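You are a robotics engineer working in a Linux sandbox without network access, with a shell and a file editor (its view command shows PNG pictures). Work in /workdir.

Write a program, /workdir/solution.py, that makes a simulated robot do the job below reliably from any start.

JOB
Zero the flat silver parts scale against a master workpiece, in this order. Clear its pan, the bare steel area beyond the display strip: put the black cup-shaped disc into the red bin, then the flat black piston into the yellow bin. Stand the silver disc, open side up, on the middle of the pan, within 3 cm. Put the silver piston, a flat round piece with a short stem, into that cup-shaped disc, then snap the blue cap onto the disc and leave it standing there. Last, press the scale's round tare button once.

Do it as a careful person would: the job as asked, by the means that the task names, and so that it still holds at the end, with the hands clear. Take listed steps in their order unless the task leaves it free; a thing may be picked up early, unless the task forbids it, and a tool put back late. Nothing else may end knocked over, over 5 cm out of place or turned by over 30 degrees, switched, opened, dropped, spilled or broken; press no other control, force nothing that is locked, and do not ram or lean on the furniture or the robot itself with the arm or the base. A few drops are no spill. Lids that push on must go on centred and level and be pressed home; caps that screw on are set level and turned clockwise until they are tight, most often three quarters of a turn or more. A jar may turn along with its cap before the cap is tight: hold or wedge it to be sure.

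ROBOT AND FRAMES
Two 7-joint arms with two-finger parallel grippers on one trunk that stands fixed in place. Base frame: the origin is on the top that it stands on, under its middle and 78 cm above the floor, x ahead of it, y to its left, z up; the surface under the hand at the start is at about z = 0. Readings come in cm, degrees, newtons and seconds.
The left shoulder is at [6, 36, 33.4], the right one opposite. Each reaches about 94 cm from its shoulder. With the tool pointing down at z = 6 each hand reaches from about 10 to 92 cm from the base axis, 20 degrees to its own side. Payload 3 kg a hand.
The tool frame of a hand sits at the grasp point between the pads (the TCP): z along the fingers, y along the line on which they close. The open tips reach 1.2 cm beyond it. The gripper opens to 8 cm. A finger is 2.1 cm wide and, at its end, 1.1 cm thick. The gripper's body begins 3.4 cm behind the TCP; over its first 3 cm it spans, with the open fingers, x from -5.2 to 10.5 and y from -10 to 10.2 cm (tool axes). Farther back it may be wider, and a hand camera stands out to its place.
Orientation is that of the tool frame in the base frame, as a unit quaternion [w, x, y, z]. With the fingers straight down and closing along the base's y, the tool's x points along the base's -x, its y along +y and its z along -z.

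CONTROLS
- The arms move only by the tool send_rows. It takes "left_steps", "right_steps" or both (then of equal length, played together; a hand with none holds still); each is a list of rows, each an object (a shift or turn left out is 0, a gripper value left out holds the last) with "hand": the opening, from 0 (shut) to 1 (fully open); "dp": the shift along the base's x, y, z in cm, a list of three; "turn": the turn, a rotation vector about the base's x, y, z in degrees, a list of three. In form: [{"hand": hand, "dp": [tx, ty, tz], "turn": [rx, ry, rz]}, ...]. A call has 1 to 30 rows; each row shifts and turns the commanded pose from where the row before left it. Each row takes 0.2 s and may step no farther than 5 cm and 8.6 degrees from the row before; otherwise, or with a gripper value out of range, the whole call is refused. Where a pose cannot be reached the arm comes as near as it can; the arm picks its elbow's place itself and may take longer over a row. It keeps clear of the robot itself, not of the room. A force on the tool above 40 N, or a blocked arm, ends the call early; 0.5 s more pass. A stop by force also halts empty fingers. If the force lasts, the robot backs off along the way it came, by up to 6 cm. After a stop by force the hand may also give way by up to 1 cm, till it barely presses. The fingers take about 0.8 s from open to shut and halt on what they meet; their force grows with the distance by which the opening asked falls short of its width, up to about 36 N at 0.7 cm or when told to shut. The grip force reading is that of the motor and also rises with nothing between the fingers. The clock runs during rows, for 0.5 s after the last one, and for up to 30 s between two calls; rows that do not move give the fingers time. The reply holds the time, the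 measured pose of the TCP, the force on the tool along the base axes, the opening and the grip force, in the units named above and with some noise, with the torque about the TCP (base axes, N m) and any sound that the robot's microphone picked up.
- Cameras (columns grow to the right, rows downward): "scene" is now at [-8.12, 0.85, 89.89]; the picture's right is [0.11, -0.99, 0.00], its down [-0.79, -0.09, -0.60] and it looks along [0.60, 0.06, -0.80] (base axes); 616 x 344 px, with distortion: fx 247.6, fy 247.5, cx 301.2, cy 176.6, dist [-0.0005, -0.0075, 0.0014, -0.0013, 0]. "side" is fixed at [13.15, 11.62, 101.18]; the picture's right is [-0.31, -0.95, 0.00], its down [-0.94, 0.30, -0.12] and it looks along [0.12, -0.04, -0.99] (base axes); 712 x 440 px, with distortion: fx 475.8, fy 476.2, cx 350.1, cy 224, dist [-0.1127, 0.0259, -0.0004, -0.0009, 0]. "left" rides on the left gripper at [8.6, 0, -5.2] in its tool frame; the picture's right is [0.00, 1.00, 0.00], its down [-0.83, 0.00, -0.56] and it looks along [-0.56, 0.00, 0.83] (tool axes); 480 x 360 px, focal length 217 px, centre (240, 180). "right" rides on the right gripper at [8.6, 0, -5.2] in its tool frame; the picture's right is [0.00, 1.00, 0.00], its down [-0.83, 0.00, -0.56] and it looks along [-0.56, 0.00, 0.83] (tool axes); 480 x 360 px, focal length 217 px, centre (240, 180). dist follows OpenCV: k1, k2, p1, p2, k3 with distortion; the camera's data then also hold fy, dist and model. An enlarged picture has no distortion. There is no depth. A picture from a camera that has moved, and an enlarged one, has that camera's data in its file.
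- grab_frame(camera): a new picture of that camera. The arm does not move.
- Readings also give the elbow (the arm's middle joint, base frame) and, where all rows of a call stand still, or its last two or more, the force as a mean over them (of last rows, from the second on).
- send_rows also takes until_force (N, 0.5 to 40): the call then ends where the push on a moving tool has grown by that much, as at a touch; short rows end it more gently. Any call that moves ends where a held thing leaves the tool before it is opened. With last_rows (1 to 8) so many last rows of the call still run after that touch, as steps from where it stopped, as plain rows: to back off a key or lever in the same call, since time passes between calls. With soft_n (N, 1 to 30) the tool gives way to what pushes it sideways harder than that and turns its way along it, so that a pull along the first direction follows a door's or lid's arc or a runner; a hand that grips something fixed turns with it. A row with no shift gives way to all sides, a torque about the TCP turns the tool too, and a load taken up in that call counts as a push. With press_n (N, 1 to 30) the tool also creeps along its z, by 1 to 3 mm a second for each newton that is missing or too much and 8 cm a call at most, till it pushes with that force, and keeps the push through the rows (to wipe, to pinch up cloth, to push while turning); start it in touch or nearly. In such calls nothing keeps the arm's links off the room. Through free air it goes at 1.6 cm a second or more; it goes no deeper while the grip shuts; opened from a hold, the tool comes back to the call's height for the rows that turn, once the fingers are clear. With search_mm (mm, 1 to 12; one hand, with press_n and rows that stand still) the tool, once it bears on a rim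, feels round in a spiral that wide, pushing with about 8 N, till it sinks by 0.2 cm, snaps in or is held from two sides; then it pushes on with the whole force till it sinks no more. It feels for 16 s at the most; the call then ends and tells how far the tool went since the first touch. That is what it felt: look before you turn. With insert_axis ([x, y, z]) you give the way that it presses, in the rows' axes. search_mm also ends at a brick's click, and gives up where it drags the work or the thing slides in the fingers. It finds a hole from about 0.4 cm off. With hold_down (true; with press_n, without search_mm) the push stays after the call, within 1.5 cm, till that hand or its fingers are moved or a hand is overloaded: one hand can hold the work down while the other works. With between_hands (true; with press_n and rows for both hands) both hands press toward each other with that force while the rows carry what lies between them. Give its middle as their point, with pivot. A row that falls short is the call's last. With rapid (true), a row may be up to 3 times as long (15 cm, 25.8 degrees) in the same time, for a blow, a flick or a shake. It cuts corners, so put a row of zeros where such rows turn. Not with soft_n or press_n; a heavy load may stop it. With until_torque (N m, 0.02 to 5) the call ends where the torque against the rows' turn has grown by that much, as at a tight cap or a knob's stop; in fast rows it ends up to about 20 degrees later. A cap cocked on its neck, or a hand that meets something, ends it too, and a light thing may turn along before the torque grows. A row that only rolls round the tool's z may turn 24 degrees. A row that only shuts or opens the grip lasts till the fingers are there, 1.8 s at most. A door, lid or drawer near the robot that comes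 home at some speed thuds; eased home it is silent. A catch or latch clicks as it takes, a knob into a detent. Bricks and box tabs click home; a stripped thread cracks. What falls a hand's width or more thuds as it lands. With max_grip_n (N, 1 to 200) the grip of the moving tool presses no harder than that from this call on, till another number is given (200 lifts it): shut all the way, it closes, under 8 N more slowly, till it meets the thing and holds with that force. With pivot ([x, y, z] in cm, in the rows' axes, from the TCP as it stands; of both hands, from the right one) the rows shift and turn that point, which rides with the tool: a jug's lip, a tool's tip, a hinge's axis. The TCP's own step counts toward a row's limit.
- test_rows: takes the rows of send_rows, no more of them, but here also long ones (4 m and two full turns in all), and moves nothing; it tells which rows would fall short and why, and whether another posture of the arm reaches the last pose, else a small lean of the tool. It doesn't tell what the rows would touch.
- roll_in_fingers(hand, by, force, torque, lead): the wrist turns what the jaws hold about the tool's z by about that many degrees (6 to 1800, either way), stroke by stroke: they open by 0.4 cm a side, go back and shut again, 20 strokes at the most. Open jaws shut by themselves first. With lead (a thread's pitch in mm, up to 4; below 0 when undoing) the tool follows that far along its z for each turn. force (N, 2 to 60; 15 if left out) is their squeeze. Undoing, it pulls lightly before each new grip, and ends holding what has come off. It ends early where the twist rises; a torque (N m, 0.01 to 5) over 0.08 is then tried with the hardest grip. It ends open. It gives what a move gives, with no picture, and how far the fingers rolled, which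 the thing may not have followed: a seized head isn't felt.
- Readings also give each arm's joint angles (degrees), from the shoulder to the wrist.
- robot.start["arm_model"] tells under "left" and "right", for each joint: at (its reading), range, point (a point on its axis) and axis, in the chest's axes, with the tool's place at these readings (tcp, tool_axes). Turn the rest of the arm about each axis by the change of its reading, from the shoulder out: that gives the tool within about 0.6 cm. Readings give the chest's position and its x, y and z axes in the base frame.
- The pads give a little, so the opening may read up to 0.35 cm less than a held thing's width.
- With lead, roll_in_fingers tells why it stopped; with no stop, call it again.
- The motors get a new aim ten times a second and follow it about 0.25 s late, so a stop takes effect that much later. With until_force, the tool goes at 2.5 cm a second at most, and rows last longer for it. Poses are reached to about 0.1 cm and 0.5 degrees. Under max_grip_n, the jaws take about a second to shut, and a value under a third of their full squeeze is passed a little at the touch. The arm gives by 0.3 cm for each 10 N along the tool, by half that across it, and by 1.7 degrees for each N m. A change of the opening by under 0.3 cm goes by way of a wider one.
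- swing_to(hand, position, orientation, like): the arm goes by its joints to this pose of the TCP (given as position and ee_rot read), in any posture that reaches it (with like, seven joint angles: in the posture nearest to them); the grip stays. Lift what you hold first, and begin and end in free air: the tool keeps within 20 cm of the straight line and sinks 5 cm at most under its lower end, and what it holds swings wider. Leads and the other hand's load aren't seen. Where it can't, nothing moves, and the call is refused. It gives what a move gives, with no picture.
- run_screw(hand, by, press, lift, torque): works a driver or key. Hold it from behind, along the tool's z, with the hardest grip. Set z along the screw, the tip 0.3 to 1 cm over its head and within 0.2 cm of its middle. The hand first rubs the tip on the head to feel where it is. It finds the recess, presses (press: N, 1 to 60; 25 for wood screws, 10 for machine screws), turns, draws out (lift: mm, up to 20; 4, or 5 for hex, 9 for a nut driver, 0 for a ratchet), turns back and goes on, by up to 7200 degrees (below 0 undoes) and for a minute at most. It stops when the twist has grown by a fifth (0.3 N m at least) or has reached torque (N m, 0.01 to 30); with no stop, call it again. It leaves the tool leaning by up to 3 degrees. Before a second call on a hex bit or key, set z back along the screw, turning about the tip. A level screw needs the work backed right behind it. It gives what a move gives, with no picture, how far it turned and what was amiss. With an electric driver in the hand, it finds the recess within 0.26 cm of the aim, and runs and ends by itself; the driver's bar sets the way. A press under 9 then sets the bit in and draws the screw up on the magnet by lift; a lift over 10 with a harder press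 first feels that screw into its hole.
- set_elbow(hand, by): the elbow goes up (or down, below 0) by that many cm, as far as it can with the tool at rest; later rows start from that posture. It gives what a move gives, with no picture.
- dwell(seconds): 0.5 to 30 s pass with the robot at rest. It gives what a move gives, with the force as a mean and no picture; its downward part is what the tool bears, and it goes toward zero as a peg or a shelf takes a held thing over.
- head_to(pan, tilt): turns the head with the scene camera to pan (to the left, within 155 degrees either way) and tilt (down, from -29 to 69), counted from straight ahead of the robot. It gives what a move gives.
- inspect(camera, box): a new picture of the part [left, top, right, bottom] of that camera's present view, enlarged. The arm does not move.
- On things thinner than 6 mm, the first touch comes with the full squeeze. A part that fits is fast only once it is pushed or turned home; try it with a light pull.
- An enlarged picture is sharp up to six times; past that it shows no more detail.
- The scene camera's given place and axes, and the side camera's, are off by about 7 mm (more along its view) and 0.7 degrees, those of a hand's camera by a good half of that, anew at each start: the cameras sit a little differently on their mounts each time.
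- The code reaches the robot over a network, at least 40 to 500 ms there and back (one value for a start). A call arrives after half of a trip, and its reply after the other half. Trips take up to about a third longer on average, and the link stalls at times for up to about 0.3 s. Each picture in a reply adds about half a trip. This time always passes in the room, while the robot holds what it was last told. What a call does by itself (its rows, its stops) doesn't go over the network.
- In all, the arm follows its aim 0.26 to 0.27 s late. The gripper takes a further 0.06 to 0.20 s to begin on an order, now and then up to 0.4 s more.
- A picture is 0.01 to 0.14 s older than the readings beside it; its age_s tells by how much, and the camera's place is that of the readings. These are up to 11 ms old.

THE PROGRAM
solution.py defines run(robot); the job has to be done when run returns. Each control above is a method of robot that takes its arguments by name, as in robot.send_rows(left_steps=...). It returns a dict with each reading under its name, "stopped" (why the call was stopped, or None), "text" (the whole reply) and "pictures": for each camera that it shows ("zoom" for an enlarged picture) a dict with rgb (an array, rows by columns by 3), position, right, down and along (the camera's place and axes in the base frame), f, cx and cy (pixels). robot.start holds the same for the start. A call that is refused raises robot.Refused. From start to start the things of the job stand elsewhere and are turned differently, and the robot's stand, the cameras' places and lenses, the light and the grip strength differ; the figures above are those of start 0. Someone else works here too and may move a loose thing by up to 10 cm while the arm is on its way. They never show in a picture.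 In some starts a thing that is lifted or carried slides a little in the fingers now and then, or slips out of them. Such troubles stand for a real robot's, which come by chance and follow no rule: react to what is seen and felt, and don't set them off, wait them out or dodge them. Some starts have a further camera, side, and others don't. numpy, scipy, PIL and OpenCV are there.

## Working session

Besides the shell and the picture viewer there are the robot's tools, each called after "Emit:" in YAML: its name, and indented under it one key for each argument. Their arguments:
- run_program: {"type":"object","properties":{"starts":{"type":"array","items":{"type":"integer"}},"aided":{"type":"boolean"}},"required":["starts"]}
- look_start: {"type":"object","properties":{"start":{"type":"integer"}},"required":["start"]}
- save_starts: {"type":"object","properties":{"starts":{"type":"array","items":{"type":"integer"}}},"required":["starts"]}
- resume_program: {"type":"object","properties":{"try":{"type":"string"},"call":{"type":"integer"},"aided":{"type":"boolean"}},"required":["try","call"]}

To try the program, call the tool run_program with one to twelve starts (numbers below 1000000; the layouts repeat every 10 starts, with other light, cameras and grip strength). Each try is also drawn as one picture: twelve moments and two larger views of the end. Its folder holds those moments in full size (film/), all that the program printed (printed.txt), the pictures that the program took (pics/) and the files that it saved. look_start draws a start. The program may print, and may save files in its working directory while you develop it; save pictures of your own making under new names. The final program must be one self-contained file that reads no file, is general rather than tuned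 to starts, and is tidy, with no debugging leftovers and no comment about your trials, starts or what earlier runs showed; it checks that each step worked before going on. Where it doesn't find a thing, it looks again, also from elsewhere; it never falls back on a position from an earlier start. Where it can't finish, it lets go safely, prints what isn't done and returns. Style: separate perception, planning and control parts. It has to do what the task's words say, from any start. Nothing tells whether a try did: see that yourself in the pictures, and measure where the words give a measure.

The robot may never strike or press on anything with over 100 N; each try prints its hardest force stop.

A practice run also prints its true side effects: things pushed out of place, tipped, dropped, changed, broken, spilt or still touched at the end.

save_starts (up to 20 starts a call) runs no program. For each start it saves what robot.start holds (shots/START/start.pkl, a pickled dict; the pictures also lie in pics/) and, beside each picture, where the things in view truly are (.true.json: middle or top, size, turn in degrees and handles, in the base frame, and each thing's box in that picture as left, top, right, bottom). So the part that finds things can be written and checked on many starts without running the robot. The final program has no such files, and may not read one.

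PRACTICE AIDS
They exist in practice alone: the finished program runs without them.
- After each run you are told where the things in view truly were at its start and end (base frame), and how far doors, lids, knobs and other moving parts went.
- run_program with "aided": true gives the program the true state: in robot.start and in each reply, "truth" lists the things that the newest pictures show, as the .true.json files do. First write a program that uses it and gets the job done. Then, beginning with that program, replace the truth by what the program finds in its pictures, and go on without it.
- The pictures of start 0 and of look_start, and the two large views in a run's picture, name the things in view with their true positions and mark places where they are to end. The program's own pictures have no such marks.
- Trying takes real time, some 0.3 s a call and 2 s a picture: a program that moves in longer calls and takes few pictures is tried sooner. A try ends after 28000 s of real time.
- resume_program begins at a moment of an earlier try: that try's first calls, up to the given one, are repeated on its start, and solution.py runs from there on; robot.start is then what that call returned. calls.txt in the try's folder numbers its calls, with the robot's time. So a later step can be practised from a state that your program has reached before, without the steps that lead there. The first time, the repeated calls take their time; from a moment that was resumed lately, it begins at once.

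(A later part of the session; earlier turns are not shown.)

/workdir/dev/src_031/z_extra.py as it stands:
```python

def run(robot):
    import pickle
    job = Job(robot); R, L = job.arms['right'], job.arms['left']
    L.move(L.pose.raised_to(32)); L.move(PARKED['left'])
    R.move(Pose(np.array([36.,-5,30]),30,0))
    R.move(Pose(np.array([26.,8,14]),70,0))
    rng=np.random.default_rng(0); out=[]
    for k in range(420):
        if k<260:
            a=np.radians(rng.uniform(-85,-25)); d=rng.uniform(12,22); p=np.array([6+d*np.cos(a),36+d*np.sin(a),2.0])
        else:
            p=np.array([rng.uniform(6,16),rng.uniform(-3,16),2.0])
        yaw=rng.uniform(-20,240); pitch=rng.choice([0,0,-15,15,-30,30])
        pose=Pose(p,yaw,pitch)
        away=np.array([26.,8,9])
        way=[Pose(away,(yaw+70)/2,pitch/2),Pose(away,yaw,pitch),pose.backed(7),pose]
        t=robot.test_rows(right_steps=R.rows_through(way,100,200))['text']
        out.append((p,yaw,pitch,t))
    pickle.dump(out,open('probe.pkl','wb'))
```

Emit:
run_program:
  starts: [10,12,17,19]
  aided: true

```text
start 10: the program ran to its end; ended at 318 s after 210 calls; force stops 0; side effects: none; picture: runs/043_start10/film.png
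truly, at the start (base frame, cm): disc middle [30.8, 6.7, 2.9], turned -151.0 degrees; rejects bin middle [39.5, 31.0, 2.5], turned -84.0 degrees; piston middle [36.3, 13.3, 2.6], turned -117.0 degrees; pistons bin middle [49.5, -13.6, 2.5], turned 88.0 degrees; disc middle [25.3, 22.3, 1.3], turned 169.0 degrees; parts scale pan top [33.3, 10.2, 1.8], turned -90.0 degrees; piston middle [48.0, 10.4, 0.8], turned -123.0 degrees; parts scale tare button middle [25.3, 5.0, 1.9], slid to -0.0 (shut 0.0, open 0.2); pallet plate middle [59.5, 9.8, 13.0], turned 0.0 degrees; disc middle [56.4, 16.1, 16.1], turned 0.0 degrees; emergency stop middle [49.0, 44.9, 8.1], slid to 0.0 (shut 0.0, open 0.8); conveyor stop button middle [43.2, 44.9, 6.0], slid to -0.0 (shut 0.0, open 0.4); conveyor start button middle [43.2, 48.8, 6.0], slid to -0.0 (shut 0.0, open 0.4); cap middle [42.0, -1.8, 0.4], turned 0.0 degrees; belt speed dial middle [44.1, 53.5, 6.4], turned to 0.0 degrees (shut -45.0, open 45.0); destination switch middle [44.3, 60.3, 6.4], turned to -45.0 degrees (shut -45.0, open 45.0)
truly, at the end (base frame, cm): disc middle [39.4, 31.6, 1.4], turned 156.0 degrees; rejects bin middle [39.5, 31.0, 2.5], turned -84.0 degrees; piston middle [27.0, -0.4, 0.8], turned 145.0 degrees; pistons bin middle [49.5, -13.6, 2.5], turned 88.0 degrees; disc middle [25.3, 22.3, 1.3], turned 169.0 degrees; parts scale pan top [33.3, 10.2, 1.8], turned -90.0 degrees; piston middle [48.0, 10.4, 0.8], turned -123.0 degrees; parts scale tare button middle [25.3, 5.0, 1.9], slid to -0.0 (shut 0.0, open 0.2); pallet gate middle [47.1, 70.0, 13.5], slid to 0.0 (shut 0.0, open 2.4); belt speed dial middle [44.1, 53.5, 6.4], turned to 0.0 degrees (shut -45.0, open 45.0); destination switch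 middle [44.3, 60.3, 6.4], turned to -45.0 degrees (shut -45.0, open 45.0); conveyor start button middle [43.2, 48.8, 6.0], slid to -0.0 (shut 0.0, open 0.4); main switch middle [49.6, 60.3, 6.4], turned to 90.0 degrees (shut 0.0, open 90.0); emergency stop middle [49.0, 44.9, 8.1], slid to 0.0 (shut 0.0, open 0.8); conveyor stop button middle [43.2, 44.9, 6.0], slid to -0.0 (shut 0.0, open 0.4); disc tray middle [26.5, 60.0, 0.8], turned 0.0 degrees
truly, parts that move: parts scale tare button slides from 0 (shut) to 2 (open) mm: -0 at the start, -0 to -0 on the way, -0 at the end; emergency stop slides from 0 (shut) to 8 (open) mm: 0 at the start, 0 to 0 on the way, 0 at the end; conveyor stop button slides from 0 (shut) to 4 (open) mm: -0 at the start, -0 to -0 on the way, -0 at the end; conveyor start button slides from 0 (shut) to 4 (open) mm: -0 at the start, -0 to -0 on the way, -0 at the end; belt speed dial turns from -45 (shut) to 45 (open) degrees: 0 at the start, 0 to 0 on the way, 0 at the end; destination switch turns from -45 (shut) to 45 (open) degrees: -45 at the start, -45 to -45 on the way, -45 at the end; pallet gate slides from 0 (shut) to 24 (open) mm: 0 at the start, 0 to 0 on the way, 0 at the end; main switch turns from 0 (shut) to 90 (open) degrees: 90 at the start, 90 to 90 on the way, 90 at the end
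DROP black disc [([29.9, -0.3, 1.1], 0)]
Setback: dropped.
Setback: the black piston was no longer under the fingers.
DROP black piston [([27.0, -0.4, 0.8], 137)]
Setback: dropped.
Setback: there is no free place to look from.
Setback: there is no free place to look from.
Setback: there is no free place to look from.
Setback: there is no free place to look from.
Not done: put the black piston into the yellow bin; stand the silver disc on the pan; put the silver piston into the disc; snap the blue cap on; press the tare button.

start 12: the program ran to its end; ended at 777 s after 468 calls; force stops 0; side effects: none; picture: runs/043_start12/film.png
truly, at the start (base frame, cm): disc middle [26.4, -9.1, 2.9], turned 82.0 degrees; rejects bin middle [28.5, 18.9, 2.5], turned -75.0 degrees; piston middle [24.3, -2.6, 2.6], turned -93.0 degrees; pistons bin middle [39.5, -29.2, 2.5], turned 172.0 degrees; disc middle [15.5, 9.5, 1.3], turned 166.0 degrees; parts scale pan top [23.3, -4.8, 1.8], turned -90.0 degrees; piston middle [35.5, -1.4, 0.8], turned -10.0 degrees; parts scale tare button middle [15.3, -10.0, 1.9], slid to -0.0 (shut 0.0, open 0.2); disc middle [46.4, 11.1, 16.1], turned 0.0 degrees; pallet plate middle [49.5, 4.8, 13.0], turned 0.0 degrees; emergency stop middle [39.0, 39.9, 8.1], slid to 0.0 (shut 0.0, open 0.8); conveyor stop button middle [33.2, 39.9, 6.0], slid to -0.0 (shut 0.0, open 0.4); cap middle [32.0, -16.8, 0.4], turned 0.0 degrees; conveyor start button middle [33.2, 43.8, 6.0], slid to -0.0 (shut 0.0, open 0.4)
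truly, at the end (base frame, cm): disc middle [28.6, 19.0, 1.4], turned -48.0 degrees; rejects bin middle [28.5, 19.1, 2.5], turned -75.0 degrees; piston middle [39.7, -28.9, 1.1], turned -117.0 degrees; pistons bin middle [39.5, -29.2, 2.5], turned 172.0 degrees; disc middle [23.3, -4.8, 3.1], turned -126.0 degrees; parts scale pan top [23.3, -4.8, 1.8], turned -90.0 degrees; piston middle [23.8, -1.8, 2.6], turned -86.0 degrees; parts scale tare button middle [15.3, -10.0, 1.9], slid to -0.0 (shut 0.0, open 0.2); emergency stop middle [39.0, 39.9, 8.1], slid to 0.0 (shut 0.0, open 0.8)
truly, parts that move: parts scale tare button slides from 0 (shut) to 2 (open) mm: -0 at the start, -0 to -0 on the way, -0 at the end; emergency stop slides from 0 (shut) to 8 (open) mm: 0 at the start, 0 to 0 on the way, 0 at the end; conveyor stop button slides from 0 (shut) to 4 (open) mm: -0 at the start, -0 to -0 on the way, -0 at the end; conveyor start button slides from 0 (shut) to 4 (open) mm: -0 at the start, -0 to -0 on the way, -0 at the end; pallet gate slides from 0 (shut) to 24 (open) mm: 0 at the start, 0 to 0 on the way, 0 at the end; destination switch turns from -45 (shut) to 45 (open) degrees: -45 at the start, -45 to -45 on the way, -45 at the end; main switch turns from 0 (shut) to 90 (open) degrees: 90 at the start, 90 to 90 on the way, 90 at the end; belt speed dial turns from -45 (shut) to 45 (open) degrees: 0 at the start, 0 to 0 on the way, 0 at the end
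DROP black disc [([19.1, 11.5, 1.1], 180)]
Setback: dropped.
DROP black piston [([23.5, 11.6, 0.8], 0)]
Setback: dropped.
DROP silver disc [([22.6, 4.9, 2.1], 34)]
Setback: dropped.
DROP silver piston [([20.4, 6.8, 0.8], 180)]
Setback: dropped.
Setback: there is no room to put the silver piston down.
Setback: there is no room to put the silver piston down.
Setback: there is no room to pick up the tipped silver piston.
Setback: there is no room to pick up the tipped silver piston.
Setback: there is no room to pick up the tipped silver piston.
Not done: put the silver piston into the disc; snap the blue cap on; press the tare button.

start 17: the program ran to its end; ended at 685 s after 399 calls; force stops 0; side effects: none; picture: runs/043_start17/film.png
truly, at the start (base frame, cm): disc middle [40.8, 1.3, 2.9], turned -11.0 degrees; rejects bin middle [38.3, 28.0, 2.5], turned 21.0 degrees; piston middle [37.0, 6.8, 2.6], turned -168.0 degrees; pistons bin middle [47.9, -24.4, 2.5], turned 166.0 degrees; disc middle [34.9, 14.4, 1.3], turned 76.0 degrees; parts scale pan top [36.7, 1.1, 1.8], turned -90.0 degrees; piston middle [47.3, 9.6, 0.8], turned 2.0 degrees; parts scale tare button middle [28.7, -4.1, 1.9], slid to -0.0 (shut 0.0, open 0.2); pallet plate middle [59.5, 4.8, 13.0], turned 0.0 degrees; disc middle [56.4, 11.1, 16.1], turned 0.0 degrees; emergency stop middle [49.0, 39.9, 8.1], slid to 0.0 (shut 0.0, open 0.8); conveyor stop button middle [43.2, 39.9, 6.0], slid to -0.0 (shut 0.0, open 0.4); conveyor start button middle [43.2, 43.8, 6.0], slid to -0.0 (shut 0.0, open 0.4); cap middle [45.4, -11.0, 0.4], turned 0.0 degrees; belt speed dial middle [44.1, 48.5, 6.4], turned to 0.0 degrees (shut -45.0, open 45.0); main switch middle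 [49.6, 55.3, 6.4], turned to 90.0 degrees (shut 0.0, open 90.0)
truly, at the end (base frame, cm): disc middle [38.0, 28.1, 1.4], turned -22.0 degrees; rejects bin middle [38.2, 28.0, 2.5], turned 21.0 degrees; piston middle [47.8, -24.5, 1.1], turned -164.0 degrees; pistons bin middle [47.9, -24.4, 2.5], turned 166.0 degrees; disc middle [37.0, 1.3, 3.1], turned -169.0 degrees; parts scale pan top [36.7, 1.1, 1.8], turned -90.0 degrees; piston middle [37.0, 1.3, 3.1], turned 11.0 degrees; parts scale tare button middle [28.7, -4.1, 1.9], slid to -0.0 (shut 0.0, open 0.2); pallet gate middle [47.1, 65.0, 13.5], slid to 0.0 (shut 0.0, open 2.4); destination switch middle [44.3, 55.3, 6.4], turned to -45.0 degrees (shut -45.0, open 45.0); belt speed dial middle [44.1, 48.5, 6.4], turned to 0.0 degrees (shut -45.0, open 45.0); main switch middle [49.6, 55.3, 6.4], turned to 90.0 degrees (shut 0.0, open 90.0); conveyor start button middle [43.2, 43.8, 6.0], slid to -0.0 (shut 0.0, open 0.4); emergency stop middle [49.0, 39.9, 8.1], slid to 0.0 (shut 0.0, open 0.8); conveyor stop button middle [43.2, 39.9, 6.0], slid to -0.0 (shut 0.0, open 0.4); disc tray middle [26.5, 55.0, 0.8], turned 0.0 degrees
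truly, parts that move: parts scale tare button slides from 0 (shut) to 2 (open) mm: -0 at the start, -0 to -0 on the way, -0 at the end; emergency stop slides from 0 (shut) to 8 (open) mm: 0 at the start, 0 to 0 on the way, 0 at the end; conveyor stop button slides from 0 (shut) to 4 (open) mm: -0 at the start, -0 to -0 on the way, -0 at the end; conveyor start button slides from 0 (shut) to 4 (open) mm: -0 at the start, -0 to -0 on the way, -0 at the end; belt speed dial turns from -45 (shut) to 45 (open) degrees: 0 at the start, 0 to 0 on the way, 0 at the end; main switch turns from 0 (shut) to 90 (open) degrees: 90 at the start, 90 to 90 on the way, 90 at the end; pallet gate slides from 0 (shut) to 24 (open) mm: 0 at the start, 0 to 0 on the way, 0 at the end; destination switch turns from -45 (shut) to 45 (open) degrees: -45 at the start, -45 to -45 on the way, -45 at the end
DROP black disc [([37.8, -9.1, 1.1], 0)]
Setback: dropped.
DROP black piston [([37.1, -6.5, 2.6], 0)]
Setback: dropped.
DROP silver disc [([34.7, -10.5, 2.0], 90)]
Setback: dropped.
Setback: there is no room to put the silver disc down.
DROP silver piston [([40.1, 13.7, 0.8], 137)]
Setback: dropped.
Setback: there is no room to put the silver piston down.
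DROP blue cap [([37.4, -14.1, 0.4], 0)]
Setback: dropped.
Done.

start 19: the program ran to its end; ended at 949 s after 610 calls; force stops 0; side effects: disc silver tipped; picture: runs/043_start19/film.png
truly, at the start (base frame, cm): disc middle [30.7, -10.6, 2.9], turned 72.0 degrees; rejects bin middle [32.4, 23.5, 2.5], turned 101.0 degrees; piston middle [29.7, -3.0, 2.6], turned 47.0 degrees; pistons bin middle [37.8, -38.9, 2.5], turned -180.0 degrees; disc middle [29.2, 9.7, 1.3], turned -141.0 degrees; parts scale pan top [28.3, -7.9, 1.8], turned -90.0 degrees; piston middle [44.6, 0.3, 0.8], turned -21.0 degrees; parts scale tare button middle [20.3, -13.1, 1.9], slid to -0.0 (shut 0.0, open 0.2); disc middle [51.4, 6.1, 16.1], turned 0.0 degrees; pallet plate middle [54.5, -0.2, 13.0], turned 0.0 degrees; cap middle [37.0, -19.9, 0.4], turned 0.0 degrees; emergency stop middle [44.0, 34.9, 8.1], slid to 0.0 (shut 0.0, open 0.8); parts scale middle [26.5, -7.9, 0.9], turned -90.0 degrees; conveyor stop button middle [38.2, 34.9, 6.0], slid to -0.0 (shut 0.0, open 0.4)
truly, at the end (base frame, cm): disc middle [32.6, 23.5, 1.4], turned 83.0 degrees; rejects bin middle [32.5, 23.4, 2.5], turned 102.0 degrees; piston middle [37.7, -38.4, 1.1], turned -67.0 degrees; pistons bin middle [37.8, -38.9, 2.5], turned -180.0 degrees; disc middle [27.0, 11.1, 2.0], turned 140.0 degrees; parts scale pan top [28.3, -7.9, 1.8], turned -90.0 degrees; piston middle [44.6, 0.3, 0.8], turned -21.0 degrees; parts scale tare button middle [20.3, -13.1, 1.9], slid to -0.0 (shut 0.0, open 0.2); pallet gate middle [42.1, 60.0, 13.5], slid to 0.0 (shut 0.0, open 2.4); press lever middle [38.5, 85.5, 32.0], turned to -0.0 degrees (shut 0.0, open 90.0); destination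 switch middle [39.3, 50.3, 6.4], turned to -45.0 degrees (shut -45.0, open 45.0); main switch middle [44.6, 50.3, 6.4], turned to 90.0 degrees (shut 0.0, open 90.0); belt speed dial middle [39.1, 43.5, 6.4], turned to 0.0 degrees (shut -45.0, open 45.0); press ram middle [35.0, 90.0, 19.5], slid to 0.0 (shut 0.0, open 6.6); conveyor start button middle [38.2, 38.8, 6.0], slid to -0.0 (shut 0.0, open 0.4); emergency stop middle [44.0, 34.9, 8.1], slid to 0.0 (shut 0.0, open 0.8)
truly, parts that move: parts scale tare button slides from 0 (shut) to 2 (open) mm: -0 at the start, -0 to -0 on the way, -0 at the end; emergency stop slides from 0 (shut) to 8 (open) mm: 0 at the start, 0 to 0 on the way, 0 at the end; conveyor stop button slides from 0 (shut) to 4 (open) mm: -0 at the start, -0 to -0 on the way, -0 at the end; pallet gate slides from 0 (shut) to 24 (open) mm: 0 at the start, 0 to 0 on the way, 0 at the end; press lever turns from 0 (shut) to 90 (open) degrees: -0 at the start, -0 to -0 on the way, -0 at the end; destination switch turns from -45 (shut) to 45 (open) degrees: -45 at the start, -45 to -45 on the way, -45 at the end; main switch turns from 0 (shut) to 90 (open) degrees: 90 at the start, 90 to 90 on the way, 90 at the end; belt speed dial turns from -45 (shut) to 45 (open) degrees: 0 at the start, 0 to 0 on the way, 0 at the end
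DROP black disc [([22.2, 3.3, 1.1], 0)]
Setback: dropped.
DROP black piston [([25.8, 2.3, 0.8], 137)]
Setback: dropped.
DROP silver disc [([29.2, 4.7, 2.0], 90)]
Setback: dropped.
Setback: there is no room to put the silver disc down.
Setback: there is no room to put the silver disc down.
Setback: there is no room to put the silver disc down.
Setback: cannot find the silver disc.
Setback: cannot find the silver disc.
Not done: stand the silver disc on the pan; put the silver piston into the disc; snap the blue cap on; press the tare button.
```

```bash
cd /workdir; ls; wc -l src/*.py; cat build.py; ls runs 2>/dev/null | tail -20
```

```text
build.py
dev
pics
runs
shots
solution.py
src
start0
  181 src/a_head.py
  532 src/b_see.py
  403 src/c_plan.py
  755 src/d_ctrl.py
   25 src/z_extra.py
 1896 total
import re,sys
s=''.join(open('/workdir/src/'+f).read() for f in ('a_head.py','b_see.py','c_plan.py','d_ctrl.py'))
if 'final' in sys.argv:
    s=re.sub(r'^ *LOG\(.*\n','',s,flags=re.M); s=re.sub(r'^.*# LOG\n\n?','',s,flags=re.M)
else:
    s+='''

def LOG(*a):
    with open("log.txt","a") as f: f.write(" ".join(str(x) for x in a).replace("np.float64","")+"\\n")
def DUMP(*a):
    import pickle
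    with open("dump.pkl","ab") as f: pickle.dump(a,f)
def run(robot):
    for side in SHOULDERS:
        if side not in robot.start["pictures"]: robot.start["pictures"][side]=robot.grab_frame(camera=side)["pictures"][side]
    Job(robot).run()
'''
    if 'extra' in sys.argv: s+=open('/workdir/src/z_extra.py').read()
open('/workdir/solution.py','w').write(s)
037_start17
038_start10
038_start11
038_start15
038_start17
038_start19
039_start10
039_start11
039_start15
039_start17
040_start10
040_start15
040_start17
040_start19
041_start15
042_start15
043_start10
043_start12
043_start17
043_start19
```

```bash
cd /workdir; cat src/a_head.py
```

```text
"""Zero the parts scale against a master workpiece.

The file has four parts: the shapes of the things, perception (pictures in, places out),
planning (places in, hand poses out) and control (the arms and the steps of the job).
Lengths are in cm, angles in degrees, forces in newtons, places in the base frame.
"""
import itertools
from dataclasses import dataclass, replace

import cv2
import numpy as np
from scipy.optimize import least_squares, minimize
from scipy.signal import correlate
from scipy.spatial.transform import Rotation

UP = np.array([0.0, 0.0, 1.0])


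def turned(yaw):
    """The matrix of a turn about the vertical."""
    return Rotation.from_euler("z", yaw, degrees=True).as_matrix()


def flat_distance(a, b):
    return float(np.hypot(a[0] - b[0], a[1] - b[1]))


# ======================================================================================
# Shapes
# ======================================================================================

def circle(radius, centre=(0, 0)):
    angle = np.linspace(0, 2 * np.pi, 120, endpoint=False)
    return np.column_stack([np.cos(angle), np.sin(angle)]) * radius + centre


def oblong(half, corner=0.0, centre=(0, 0)):
    """Evenly spaced points round a rectangle with rounded corners."""
    arc = circle(corner + 1e-3)
    knots = arc + np.sign(np.roll(arc, -1, 0) + arc) * (np.array(half) - corner)
    knots = np.vstack([knots, knots[:1]])
    length = np.r_[0, np.cumsum(np.linalg.norm(np.diff(knots, axis=0), axis=1))]
    along = np.arange(0, length[-1], 0.05)
    return np.column_stack([np.interp(along, length, knots[:, k]) for k in (0, 1)]) + centre


def box_points(lower, upper, spacing=1.2):
    ticks = [np.linspace(a, b, int(np.ceil((b - a) / spacing)) + 1) for a, b in zip(lower, upper)]
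    points = np.array(list(itertools.product(*ticks)))
    return points[(np.isclose(points, lower) | np.isclose(points, upper)).any(1)]


def tube_points(radius, bottom, top):
    return np.array([(x, y, z) for x, y in circle(radius)[::6]
                     for z in np.linspace(bottom, top, int(np.ceil((top - bottom) / 1.2)) + 1)])


@dataclass(frozen=True)
class Shape:
    """A round thing, measured from the middle of its foot."""
    colour: str
    solids: tuple               # tubes: inner radius, outer radius, bottom, top
    edges: tuple                # circular edges that show from near by: radius, height
    face: tuple                 # a circle on its upper face: radius, height
    marks: tuple = ()           # circular edges that show from afar: radius, height, weight
    underside: tuple = ()       # circular edges that show once it has tipped
    flanks: bool = False        # whether the straight outlines of its tubes count as edges
    waist: float = 0.0          # the height at which it is widest
    grip_width: float = 0.0
    grip_height: float = 0.0
    tip_height: float = 0.0     # no corner of a finger that takes it goes lower
    usual_lean: float = 20.0    # of the fingers that take it, at most
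    least_score: float = 0.47   # of a fit that counts as a sighting

    @property
    def radius(self):
        return max(solid[1] for solid in self.solids)

    @property
    def height(self):
        return max(solid[3] for solid in self.solids)

    @property
    def tipped(self):
        """The shape as it shows when it lies any way up; from afar it is no more than a lump."""
        lump = tuple((share * self.radius, 0.8 * self.radius, 0.14) for share in np.linspace(0.7, 1.15, 10))
        return replace(self, edges=self.edges + self.underside, flanks=True, marks=lump)

    def hull(self, foot, margin=0.0):
        """Points round the thing as it stands there."""
        return foot + tube_points(self.radius + margin, 0, self.height)

    def waist_height(self, axis):
        """How high the middle of its waist is when it lies with its axis this way."""
        return max(radius * np.hypot(*axis[:2]) + (self.waist - z) * axis[2]
                   for _, radius, *heights in self.solids for z in heights)

    def lying_foot(self, place, axis):
        """Its foot when it lies at this place with its axis this way."""
        return place + self.waist_height(axis) * UP - self.waist * axis


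def cup_shape(colour, top, grip_height):
    return Shape(colour, solids=((0, 2.0, 0, 0.5), (1.5, 2.0, 0, top)),
                 edges=((1.935, top), (1.56, top), (1.995, top - 0.07), (1.5, top - 0.07), (0.4, 0.5)),
                 face=(1.75, top), marks=((1.97, top, 0.55), (1.53, top, 0.45)), underside=((1.935, 0), (1.995, 0.07)),
                 waist=top / 2, grip_width=4.0, grip_height=grip_height, tip_height=0.7)


def piston_shape(colour):
    return Shape(colour, solids=((0, 1.43, 0, 0.6), (0, 1.48, 0.26, 0.34), (0, 0.4, 0, 1.55)),
                 edges=((1.365, 0.6), (1.425, 0.535), (1.425, 0.385), (1.47, 0.26), (1.42, 0.07),
                        (0.335, 1.55), (0.4, 1.49)),
                 face=(0.95, 0.6), marks=((1.41, 0.55, 0.75), (0.38, 1.55, 0.25)), underside=((1.365, 0),),
                 waist=0.3, grip_width=0.8, grip_height=1.97, tip_height=0.77, least_score=0.4)


SHAPES = {
    "black disc": cup_shape("black", 2.1, 1.9),
    "black piston": piston_shape("black"),
    "silver disc": cup_shape("silver", 2.5, 2.0),
    "silver piston": piston_shape("silver"),
    "blue cap": Shape("blue", solids=((0, 1.45, 0, 0.4), (0, 2.0, 0.4, 0.8)),
                      edges=((1.935, 0.8), (1.995, 0.735), (2.0, 0.48), (0.45, 0.8)),
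                      face=(1.2, 0.8), marks=((1.98, 0.75, 1.0),), underside=((1.39, 0), (1.45, 0.06), (1.935, 0.4)),
                      waist=0.6, grip_width=4.0, grip_height=1.55, tip_height=0.25, usual_lean=10),
    "tare button": Shape("black", solids=((0, 0.9, 0, 0.25),), edges=((0.9, 0.2), (0.9, 0.02)), face=(0.75, 0.25),
                         marks=((0.9, 0.15, 1.0),)),
}
# The silver disc with the silver piston down on its floor; the edges are the piston's.
SEATED_PISTON = Shape("silver", solids=((1.5, 2.0, 0, 2.5), (0, 1.43, 0, 1.1), (0, 0.4, 0, 2.05)),
                      edges=((1.365, 1.1), (1.425, 1.035), (0.335, 2.05), (0.4, 1.99)), face=(0.3, 2.05),
                      least_score=0.4)
BORE_RADIUS = 1.5
CAP_SEAT = 2.1      # the height of the cap's foot over the disc's when it is on

SCALE_HALF, SCALE_TOP, SCALE_CORNER = (8.35, 7.85), 1.8, 1.7
PAN_MIDDLE, TARE_BUTTON, DISPLAY = (1.8, 0.0), (-6.2, -5.2), (-6.15, 0.0)   # in the scale's frame
DISPLAY_HALF = (1.25, 3.0)
BIN_HALF, BIN_TOP, BIN_LOW_END, BIN_SLOPE_START, BIN_FLOOR = (7.5, 5.0), 5.0, 3.0, 2.3, 0.3
PALLET_HALF, PALLET_TOP, PALLET_HOLE, PALLET_HOLE_RADIUS = (5.75, 9.25), 15.2, (3.15, 6.35), 2.15

CAMERA_PLACE = np.array([8.6, 0.0, -5.2])       # of a hand's camera, in the tool frame
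CAMERA_AXES = ((0, 1, 0), (-0.8275, 0, -0.5615), (-0.5615, 0, 0.8275))      # right, down, along
FINGER_TIP = 1.2
PALM = ((-3.2, -10.2, -3.5), (3.2, 10.2, -3.4))


def finger_boxes(opening):
    """Lower and upper corners of the boxes that hold the two fingers, in the tool frame."""
    boxes = []
    for side in (-1, 1):
        for thickness, back, front in ((1.25, -0.9, FINGER_TIP), (2.0, -2.0, -0.7), (2.8, -3.4, -1.8)):
            y = sorted((side * opening / 2, side * (opening / 2 + thickness)))
            boxes.append(((-1.05, y[0], back), (1.05, y[1], front)))
    return boxes


@dataclass(frozen=True)
class Place:
    """Where an oblong thing stands."""
    x: float
    y: float
    yaw: float

    def __repr__(self): return f"({self.x:.1f},{self.y:.1f},{self.yaw:.0f})"  # LOG

    @property
    def middle(self):
        return np.array([self.x, self.y, 0.0])

    def point(self, local, z=0.0):
        return self.middle + turned(self.yaw) @ [local[0], local[1], z]

    def local(self, points):
        return (points - self.middle) @ turned(self.yaw)

    def covers(self, points, half, margin=0.0):
        return (np.abs(self.local(points)[..., :2]) <= np.add(half, margin)).all(-1)
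```

```bash
cd /workdir; sed -n 1,280p src/b_see.py
```

```text
# ======================================================================================
# Perception
# ======================================================================================

class View:
    """A picture without distortion, with its camera. `mount` corrects the camera's given pose
    (shift and rotation vector in its own axes); `hidden` are point sets whose hulls block the view."""

    def __init__(self, picture, mount=np.zeros(6), hidden=()):
        self.picture = picture
        self.rgb = picture["rgb"]
        u, _, vt = np.linalg.svd(np.column_stack([picture[k] for k in ("right", "down", "along")]))
        self.origin = picture["position"] + u @ vt @ mount[:3]
        self.axes = u @ vt @ Rotation.from_rotvec(mount[3:]).as_matrix()
        self.focal = picture["f"]
        self.centre = np.array([picture["cx"], picture["cy"]]) - 0.5
        self.mount, self.hidden = mount, hidden
        self._clear = None

    def behind(self, screens):
        """The same view with more of it hidden."""
        return View(self.picture, self.mount, [*self.hidden, *screens])

    def coarsened(self, point, pixels_per_cm):
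        """The same view with no more than so many pixels to the cm at a point."""
        factor = min(pixels_per_cm / self.pixels_per_cm(point), 1)
        rgb = cv2.resize(self.rgb, None, fx=factor, fy=factor, interpolation=cv2.INTER_AREA)
        lens = {key: factor * self.picture[key] for key in ("f", "cx", "cy")}
        return View({**self.picture, **lens, "rgb": rgb}, self.mount, self.hidden)

    def project(self, points):
        local = np.tensordot(np.asarray(points, float) - self.origin, self.axes, 1)
        return self.centre + self.focal * local[..., :2] / np.maximum(local[..., 2:], 0.1)

    def pixels_per_cm(self, point):
        return self.focal / np.linalg.norm(point - self.origin)

    def clear(self):
        """Zero where the picture is hidden, else one."""
        if self._clear is None:
            self._clear = np.ones(self.rgb.shape[:2], np.float32)
            for corners in self.hidden:
                hull = cv2.convexHull(self.project(corners).round().astype(np.int32))
                cv2.fillConvexPoly(self._clear, hull, 0)
            self._clear = cv2.erode(self._clear, np.ones((5, 5)), borderValue=0)
        return self._clear

    def sample(self, image, points):
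        pixels = np.atleast_2d(self.project(points)).astype(np.float32)
        values = cv2.remap(image, pixels[..., 0], pixels[..., 1], cv2.INTER_LINEAR)
        return values.reshape(np.shape(points)[:-1] + image.shape[2:])

    def sees(self, points):
        return self.sample(self.clear(), points) > 0.99


class Grid:
    """A level raster; its rows run along x and its columns along y."""

    def __init__(self, centre, half, step):
        self.step = step
        self.x, self.y = (np.arange(c - h, c + h + step / 2, step)
                          for c, h in zip(centre, np.broadcast_to(half, 2)))

    def points(self, z=0.0):
        return np.stack(np.broadcast_arrays(self.x[:, None], self.y[None], z), -1)

    def peak(self, scores):
        i, j = np.unravel_index(np.argmax(scores), scores.shape)
        return float(scores[i, j]), self.x[i], self.y[j]


def edge_field(image, blur):
    """Per pixel, the edge's strength (saturating at one) along twice the angle of its normal."""
    smooth = cv2.GaussianBlur(np.sqrt(image.astype(np.float32) + 4), (0, 0), blur)
    across = cv2.Sobel(smooth, cv2.CV_32F, 1, 0, scale=blur / 8)
    down = cv2.Sobel(smooth, cv2.CV_32F, 0, 1, scale=blur / 8)
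    aa, dd, ad = (across ** 2).sum(-1), (down ** 2).sum(-1), (across * down).sum(-1)
    strength = np.sqrt(aa + dd)
    return np.dstack([aa - dd, 2 * ad]) / (strength * (strength + 0.25) + 1e-6)[..., None]


def level_edges(views, grid, z):
    """The edge field that the views show on the level z; sharper views count for more."""
    points = grid.points(z)
    total, weight = np.zeros(points.shape[:2] + (2,), np.float32), np.zeros(points.shape[:2], np.float32)
    for view in views:
        seen = cv2.erode(view.sees(points).astype(np.float32), np.ones((5, 5))) * view.focal ** 2
        if seen.any():
            rows, columns = (np.flatnonzero(seen.any(axis)) for axis in (1, 0))
            part = np.s_[max(rows[0] - 2, 0):rows[-1] + 3, max(columns[0] - 2, 0):columns[-1] + 3]
            shrink = view.pixels_per_cm(points[rows[len(rows) // 2], columns[len(columns) // 2]]) * grid.step
            image = cv2.GaussianBlur(view.rgb, (0, 0), shrink / 2) if shrink > 1.3 else view.rgb
            total[part] += edge_field(view.sample(image, points[part]), 0.9) * seen[part][..., None]
            weight += seen
    return total / np.maximum(weight, 1)[..., None]


def outline_match(field, grid, outlines, yaw=0.0):
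    """For each cell, how well the weighted closed outlines fit the edge field when centred there."""
    reach = int(max(np.linalg.norm(line, axis=1).max() for line, _ in outlines) / grid.step) + 2
    kernel = np.zeros((2 * reach + 1, 2 * reach + 1), np.complex64)
    for line, weight in outlines:
        cells = line @ turned(yaw)[:2, :2].T / grid.step + reach
        tangent = (np.roll(cells, -1, 0) - np.roll(cells, 1, 0)) @ [1j, 1]
        np.add.at(kernel, tuple(cells.round().astype(int).T), -(tangent / abs(tangent)) ** 2 * weight / len(line))
    return correlate(field[..., 0] + 1j * field[..., 1], kernel, "same", "fft").real


def best_place(grid, yaws, scores_at):
    (score, x, y), yaw = max((grid.peak(scores_at(yaw)), yaw) for yaw in yaws)
    return Place(x, y, yaw), score


def descend(cost, start, steps, tolerance):
    start = np.asarray(start, float)
    simplex = np.vstack([start, start + np.diag(steps)])
    return minimize(cost, start, method="Nelder-Mead",
                    options=dict(initial_simplex=simplex, xatol=tolerance, fatol=np.inf, maxfev=600))


SCALE_OUTLINES = [(oblong(SCALE_HALF, SCALE_CORNER), 0.6), (oblong(DISPLAY_HALF, 0, DISPLAY), 0.25),
                  (circle(SHAPES["tare button"].radius, TARE_BUTTON), 0.15)]


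def find_scale(views, centre, reach, yaws=range(-180, 180, 4)):
    """The likeliest place of the scale within `reach` of a centre, and its score."""
    for step in (0.25, 0.1):
        grid = Grid(centre, reach + 12, step)
        field = level_edges(views, grid, SCALE_TOP)
        within = np.hypot(grid.x[:, None] - centre[0], grid.y - centre[1]) <= reach
        place, score = best_place(grid, yaws, lambda yaw: within * outline_match(field, grid, SCALE_OUTLINES, yaw))
        centre, reach, yaws = place.middle, 0.6, place.yaw + np.arange(-3, 3.5)
    return place, score


def find_pallet(views, centre, half):
    outlines = [(oblong(PALLET_HALF), 0.5)]
    outlines += [(circle(PALLET_HOLE_RADIUS, np.multiply(PALLET_HOLE, signs)), 0.125)
                 for signs in itertools.product((-1, 1), repeat=2)]
    grid = Grid(centre, half, 0.25)
    field = level_edges(views, grid, PALLET_TOP)
    return best_place(grid, range(-12, 13, 2), lambda yaw: outline_match(field, grid, outlines, yaw))


def colour_mask(rgb, colour):
    hue, saturation, value = cv2.split(cv2.cvtColor(cv2.GaussianBlur(rgb, (0, 0), 0.8), cv2.COLOR_RGB2HSV))
    middle, spread, least = {"red": (0, 22, 70), "yellow": (48, 17, 80), "blue": (200, 25, 60)}[colour]
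    off = np.abs((2.0 * hue - middle + 180) % 360 - 180)
    return ((off < spread) & (saturation > least) & (value > 22)).astype(np.float32)


def filled(mask):
    """The mask without its gaps, holes and bays."""
    closed = cv2.morphologyEx(mask, cv2.MORPH_CLOSE, np.ones((7, 7))).astype(np.uint8)
    outlines, _ = cv2.findContours(closed, cv2.RETR_EXTERNAL, cv2.CHAIN_APPROX_SIMPLE)
    for outline in outlines:
        cv2.fillConvexPoly(closed, cv2.convexHull(outline), 1)
    return closed.astype(np.float32)


def level_colour(view, grid, colour, levels):
    """One where the view shows the colour on all levels, minus one where it does not, else zero."""
    mask, has, lacks = filled(colour_mask(view.rgb, colour)), False, False
    for z in levels:
        seen, coloured = view.sees(grid.points(z)), view.sample(mask, grid.points(z)) > 0.5
        has, lacks = has | (seen & coloured), lacks | (seen & ~coloured)
    return np.where(lacks, -1, has).astype(np.float32)


def bin_outline(view, place):
    """Where in the picture a bin at this place would be; its low end is at its +x."""
    profile = ((-BIN_HALF[0], 0), (-BIN_HALF[0], BIN_TOP), (BIN_SLOPE_START, BIN_TOP),
               (BIN_HALF[0], BIN_LOW_END), (BIN_HALF[0], 0))
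    corners = np.array([(x, y, z) for x, z in profile for y in (-BIN_HALF[1], BIN_HALF[1])])
    pixels = view.project(corners @ turned(place.yaw).T + place.middle)
    hull = cv2.convexHull(np.round(16 * np.clip(pixels, -2000, 2000)).astype(np.int32))
    return cv2.fillConvexPoly(np.zeros(view.rgb.shape[:2], np.uint8), hull, 1, cv2.LINE_8, 4) > 0


def find_bin(view, colour, centre, half):
    """The bin's place, and the share of it that the picture bears out."""
    grid = Grid(centre, half, 0.4)
    field = level_colour(view, grid, colour, (0.0, BIN_LOW_END))
    cells = Grid((0, 0), 11.2, grid.step).points()

    def scores_at(yaw):
        inside, near = (Place(0, 0, yaw).covers(cells, BIN_HALF, margin) for margin in (0, 1.5))
        return correlate(field, (2.0 * inside - near).astype(np.float32), "same", "fft")

    rough, _ = best_place(grid, np.arange(0.1, 180, 6), scores_at)
    votes = (2 * filled(colour_mask(view.rgb, colour)) - 1) * view.clear()
    fits = [descend(lambda p: -votes[bin_outline(view, Place(*p))].sum(), [rough.x, rough.y, yaw], [1, 1, 6], 0.05)
            for yaw in (rough.yaw, rough.yaw + 180)]
    place = Place(*min(fits, key=lambda fit: fit.fun).x)
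    return place, float(field[place.covers(grid.points(), BIN_HALF, -0.5)].sum() * grid.step ** 2
                        / (4 * np.prod(np.subtract(BIN_HALF, 0.5))))


def black_thing_in_bin(view, place):
    """The place of a black thing that lies in the bin, whichever way up, or None. Shadows keep the bin's colour."""
    grid = Grid(place.middle, 9, 0.1)
    points = grid.points(BIN_FLOOR + 0.8)
    rgb = view.sample(cv2.GaussianBlur(view.rgb, (0, 0), 1.2), points).astype(float)
    past_walls = points + (view.origin - points) * (BIN_LOW_END - points[..., 2:]) / (view.origin[2] - points[..., 2:])
    inside = place.covers(points, BIN_HALF, -0.3) & place.covers(past_walls, BIN_HALF, -0.3) & view.sees(points)
    value = rgb.max(-1)
    black = inside & (rgb.min(-1) > 0.55 * value) & (value * inside.sum() < value[inside].sum())
    blobs = cv2.connectedComponents(cv2.morphologyEx(black.astype(np.uint8), cv2.MORPH_OPEN, np.ones((8, 8))))[1]
    largest = max((blobs == k for k in range(1, blobs.max() + 1)), key=np.sum, default=blobs > 0)
    LOG("dark area", largest.sum() * grid.step ** 2)
    return grid.points(BIN_FLOOR)[largest].mean(0) if largest.sum() * grid.step ** 2 > 2.0 else None


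def round_scores(views, shape, grid, floor):
    """For each cell, how much it looks as if the shape stood there on the level `floor`."""
    scores = 0
    for z in {mark[1] for mark in shape.marks}:
        outlines = [(circle(radius), weight) for radius, height, weight in shape.marks if height == z]
        field = level_edges(views, grid, floor + z)
        scores = scores + cv2.dilate(outline_match(field, grid, outlines), np.ones((3, 3)))
    if shape.colour == "blue":
        blue = level_colour(views[0], grid, "blue", (floor + shape.height,))
        scores = scores + 0.3 * (cv2.blur(blue, (int(shape.radius / grid.step),) * 2) - 1)
    return scores


def peaks(grid, scores, least, apart=2.0, most=4):
    """The best few places of a score map, as (score, x, y)."""
    scores, found = scores.copy(), []
    while len(found) < most and scores.max() > least:
        found.append(grid.peak(cv2.blur(scores, (3, 3))))
        scores[np.hypot(grid.x[:, None] - found[-1][1], grid.y - found[-1][2]) < apart] = -1
    return found


@dataclass(frozen=True)
class Sighting:
    """A round thing as fitted to one picture."""
    foot: np.ndarray
    axis: np.ndarray
    score: float

    @property
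    def tilt(self):
        return float(np.degrees(np.arccos(np.clip(self.axis[2], -1, 1))))


def frame_about(axis):
    """A rotation matrix whose third column is the axis."""
    return Rotation.align_vectors([axis], [UP])[0].as_matrix()


def visible_edges(view, shape, foot, frame):
    """Points of the shape's edges, with their tangents, that neither it nor the fingers hide."""
    unit = np.column_stack([circle(1.0), np.zeros(120)])
    points = np.vstack([unit[::1 if radius > 1 else 2] * radius + z * UP for radius, z in shape.edges])
    tangents, eye = np.cross(UP, points), (view.origin - foot) @ frame
    if shape.flanks:
        for (_, outer, bottom, top), side in itertools.product(shape.solids, (-1, 1)):
            angle = np.arctan2(eye[1], eye[0]) + side * np.arccos(min(outer / np.hypot(*eye[:2]), 1))
            line = [(outer * np.cos(angle), outer * np.sin(angle), z) for z in np.arange(bottom, top, 0.07)]
            points, tangents = np.vstack([points, line]), np.vstack([tangents, [UP] * len(line)])
    sight = eye - points
    sight /= np.linalg.norm(sight, axis=1)[:, None]
    probes = points[:, None] + np.arange(0.15, 4, 0.1)[:, None] * sight[:, None]
    radius, z = np.hypot(probes[..., 0], probes[..., 1]), probes[..., 2]
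    shown = view.sees(foot + points @ frame.T)
    for inner, outer, bottom, top in shape.solids:
        shown &= ~((radius > inner + 0.04) & (radius < outer - 0.04) & (z > bottom) & (z < top - 0.04)).any(1)
    return points[shown], tangents[shown]


def edge_pixels(view, points, tangents, foot, frame):
    """Where edge points fall in the picture, and twice the angle of their normals as complex numbers."""
    pixels = view.project(foot + np.stack([points, points + 0.01 * tangents]) @ frame.T)
    normals = -((pixels[1] - pixels[0]) @ [1, 1j]) ** 2
    return pixels[0], normals / (np.abs(normals) + 1e-12)
```

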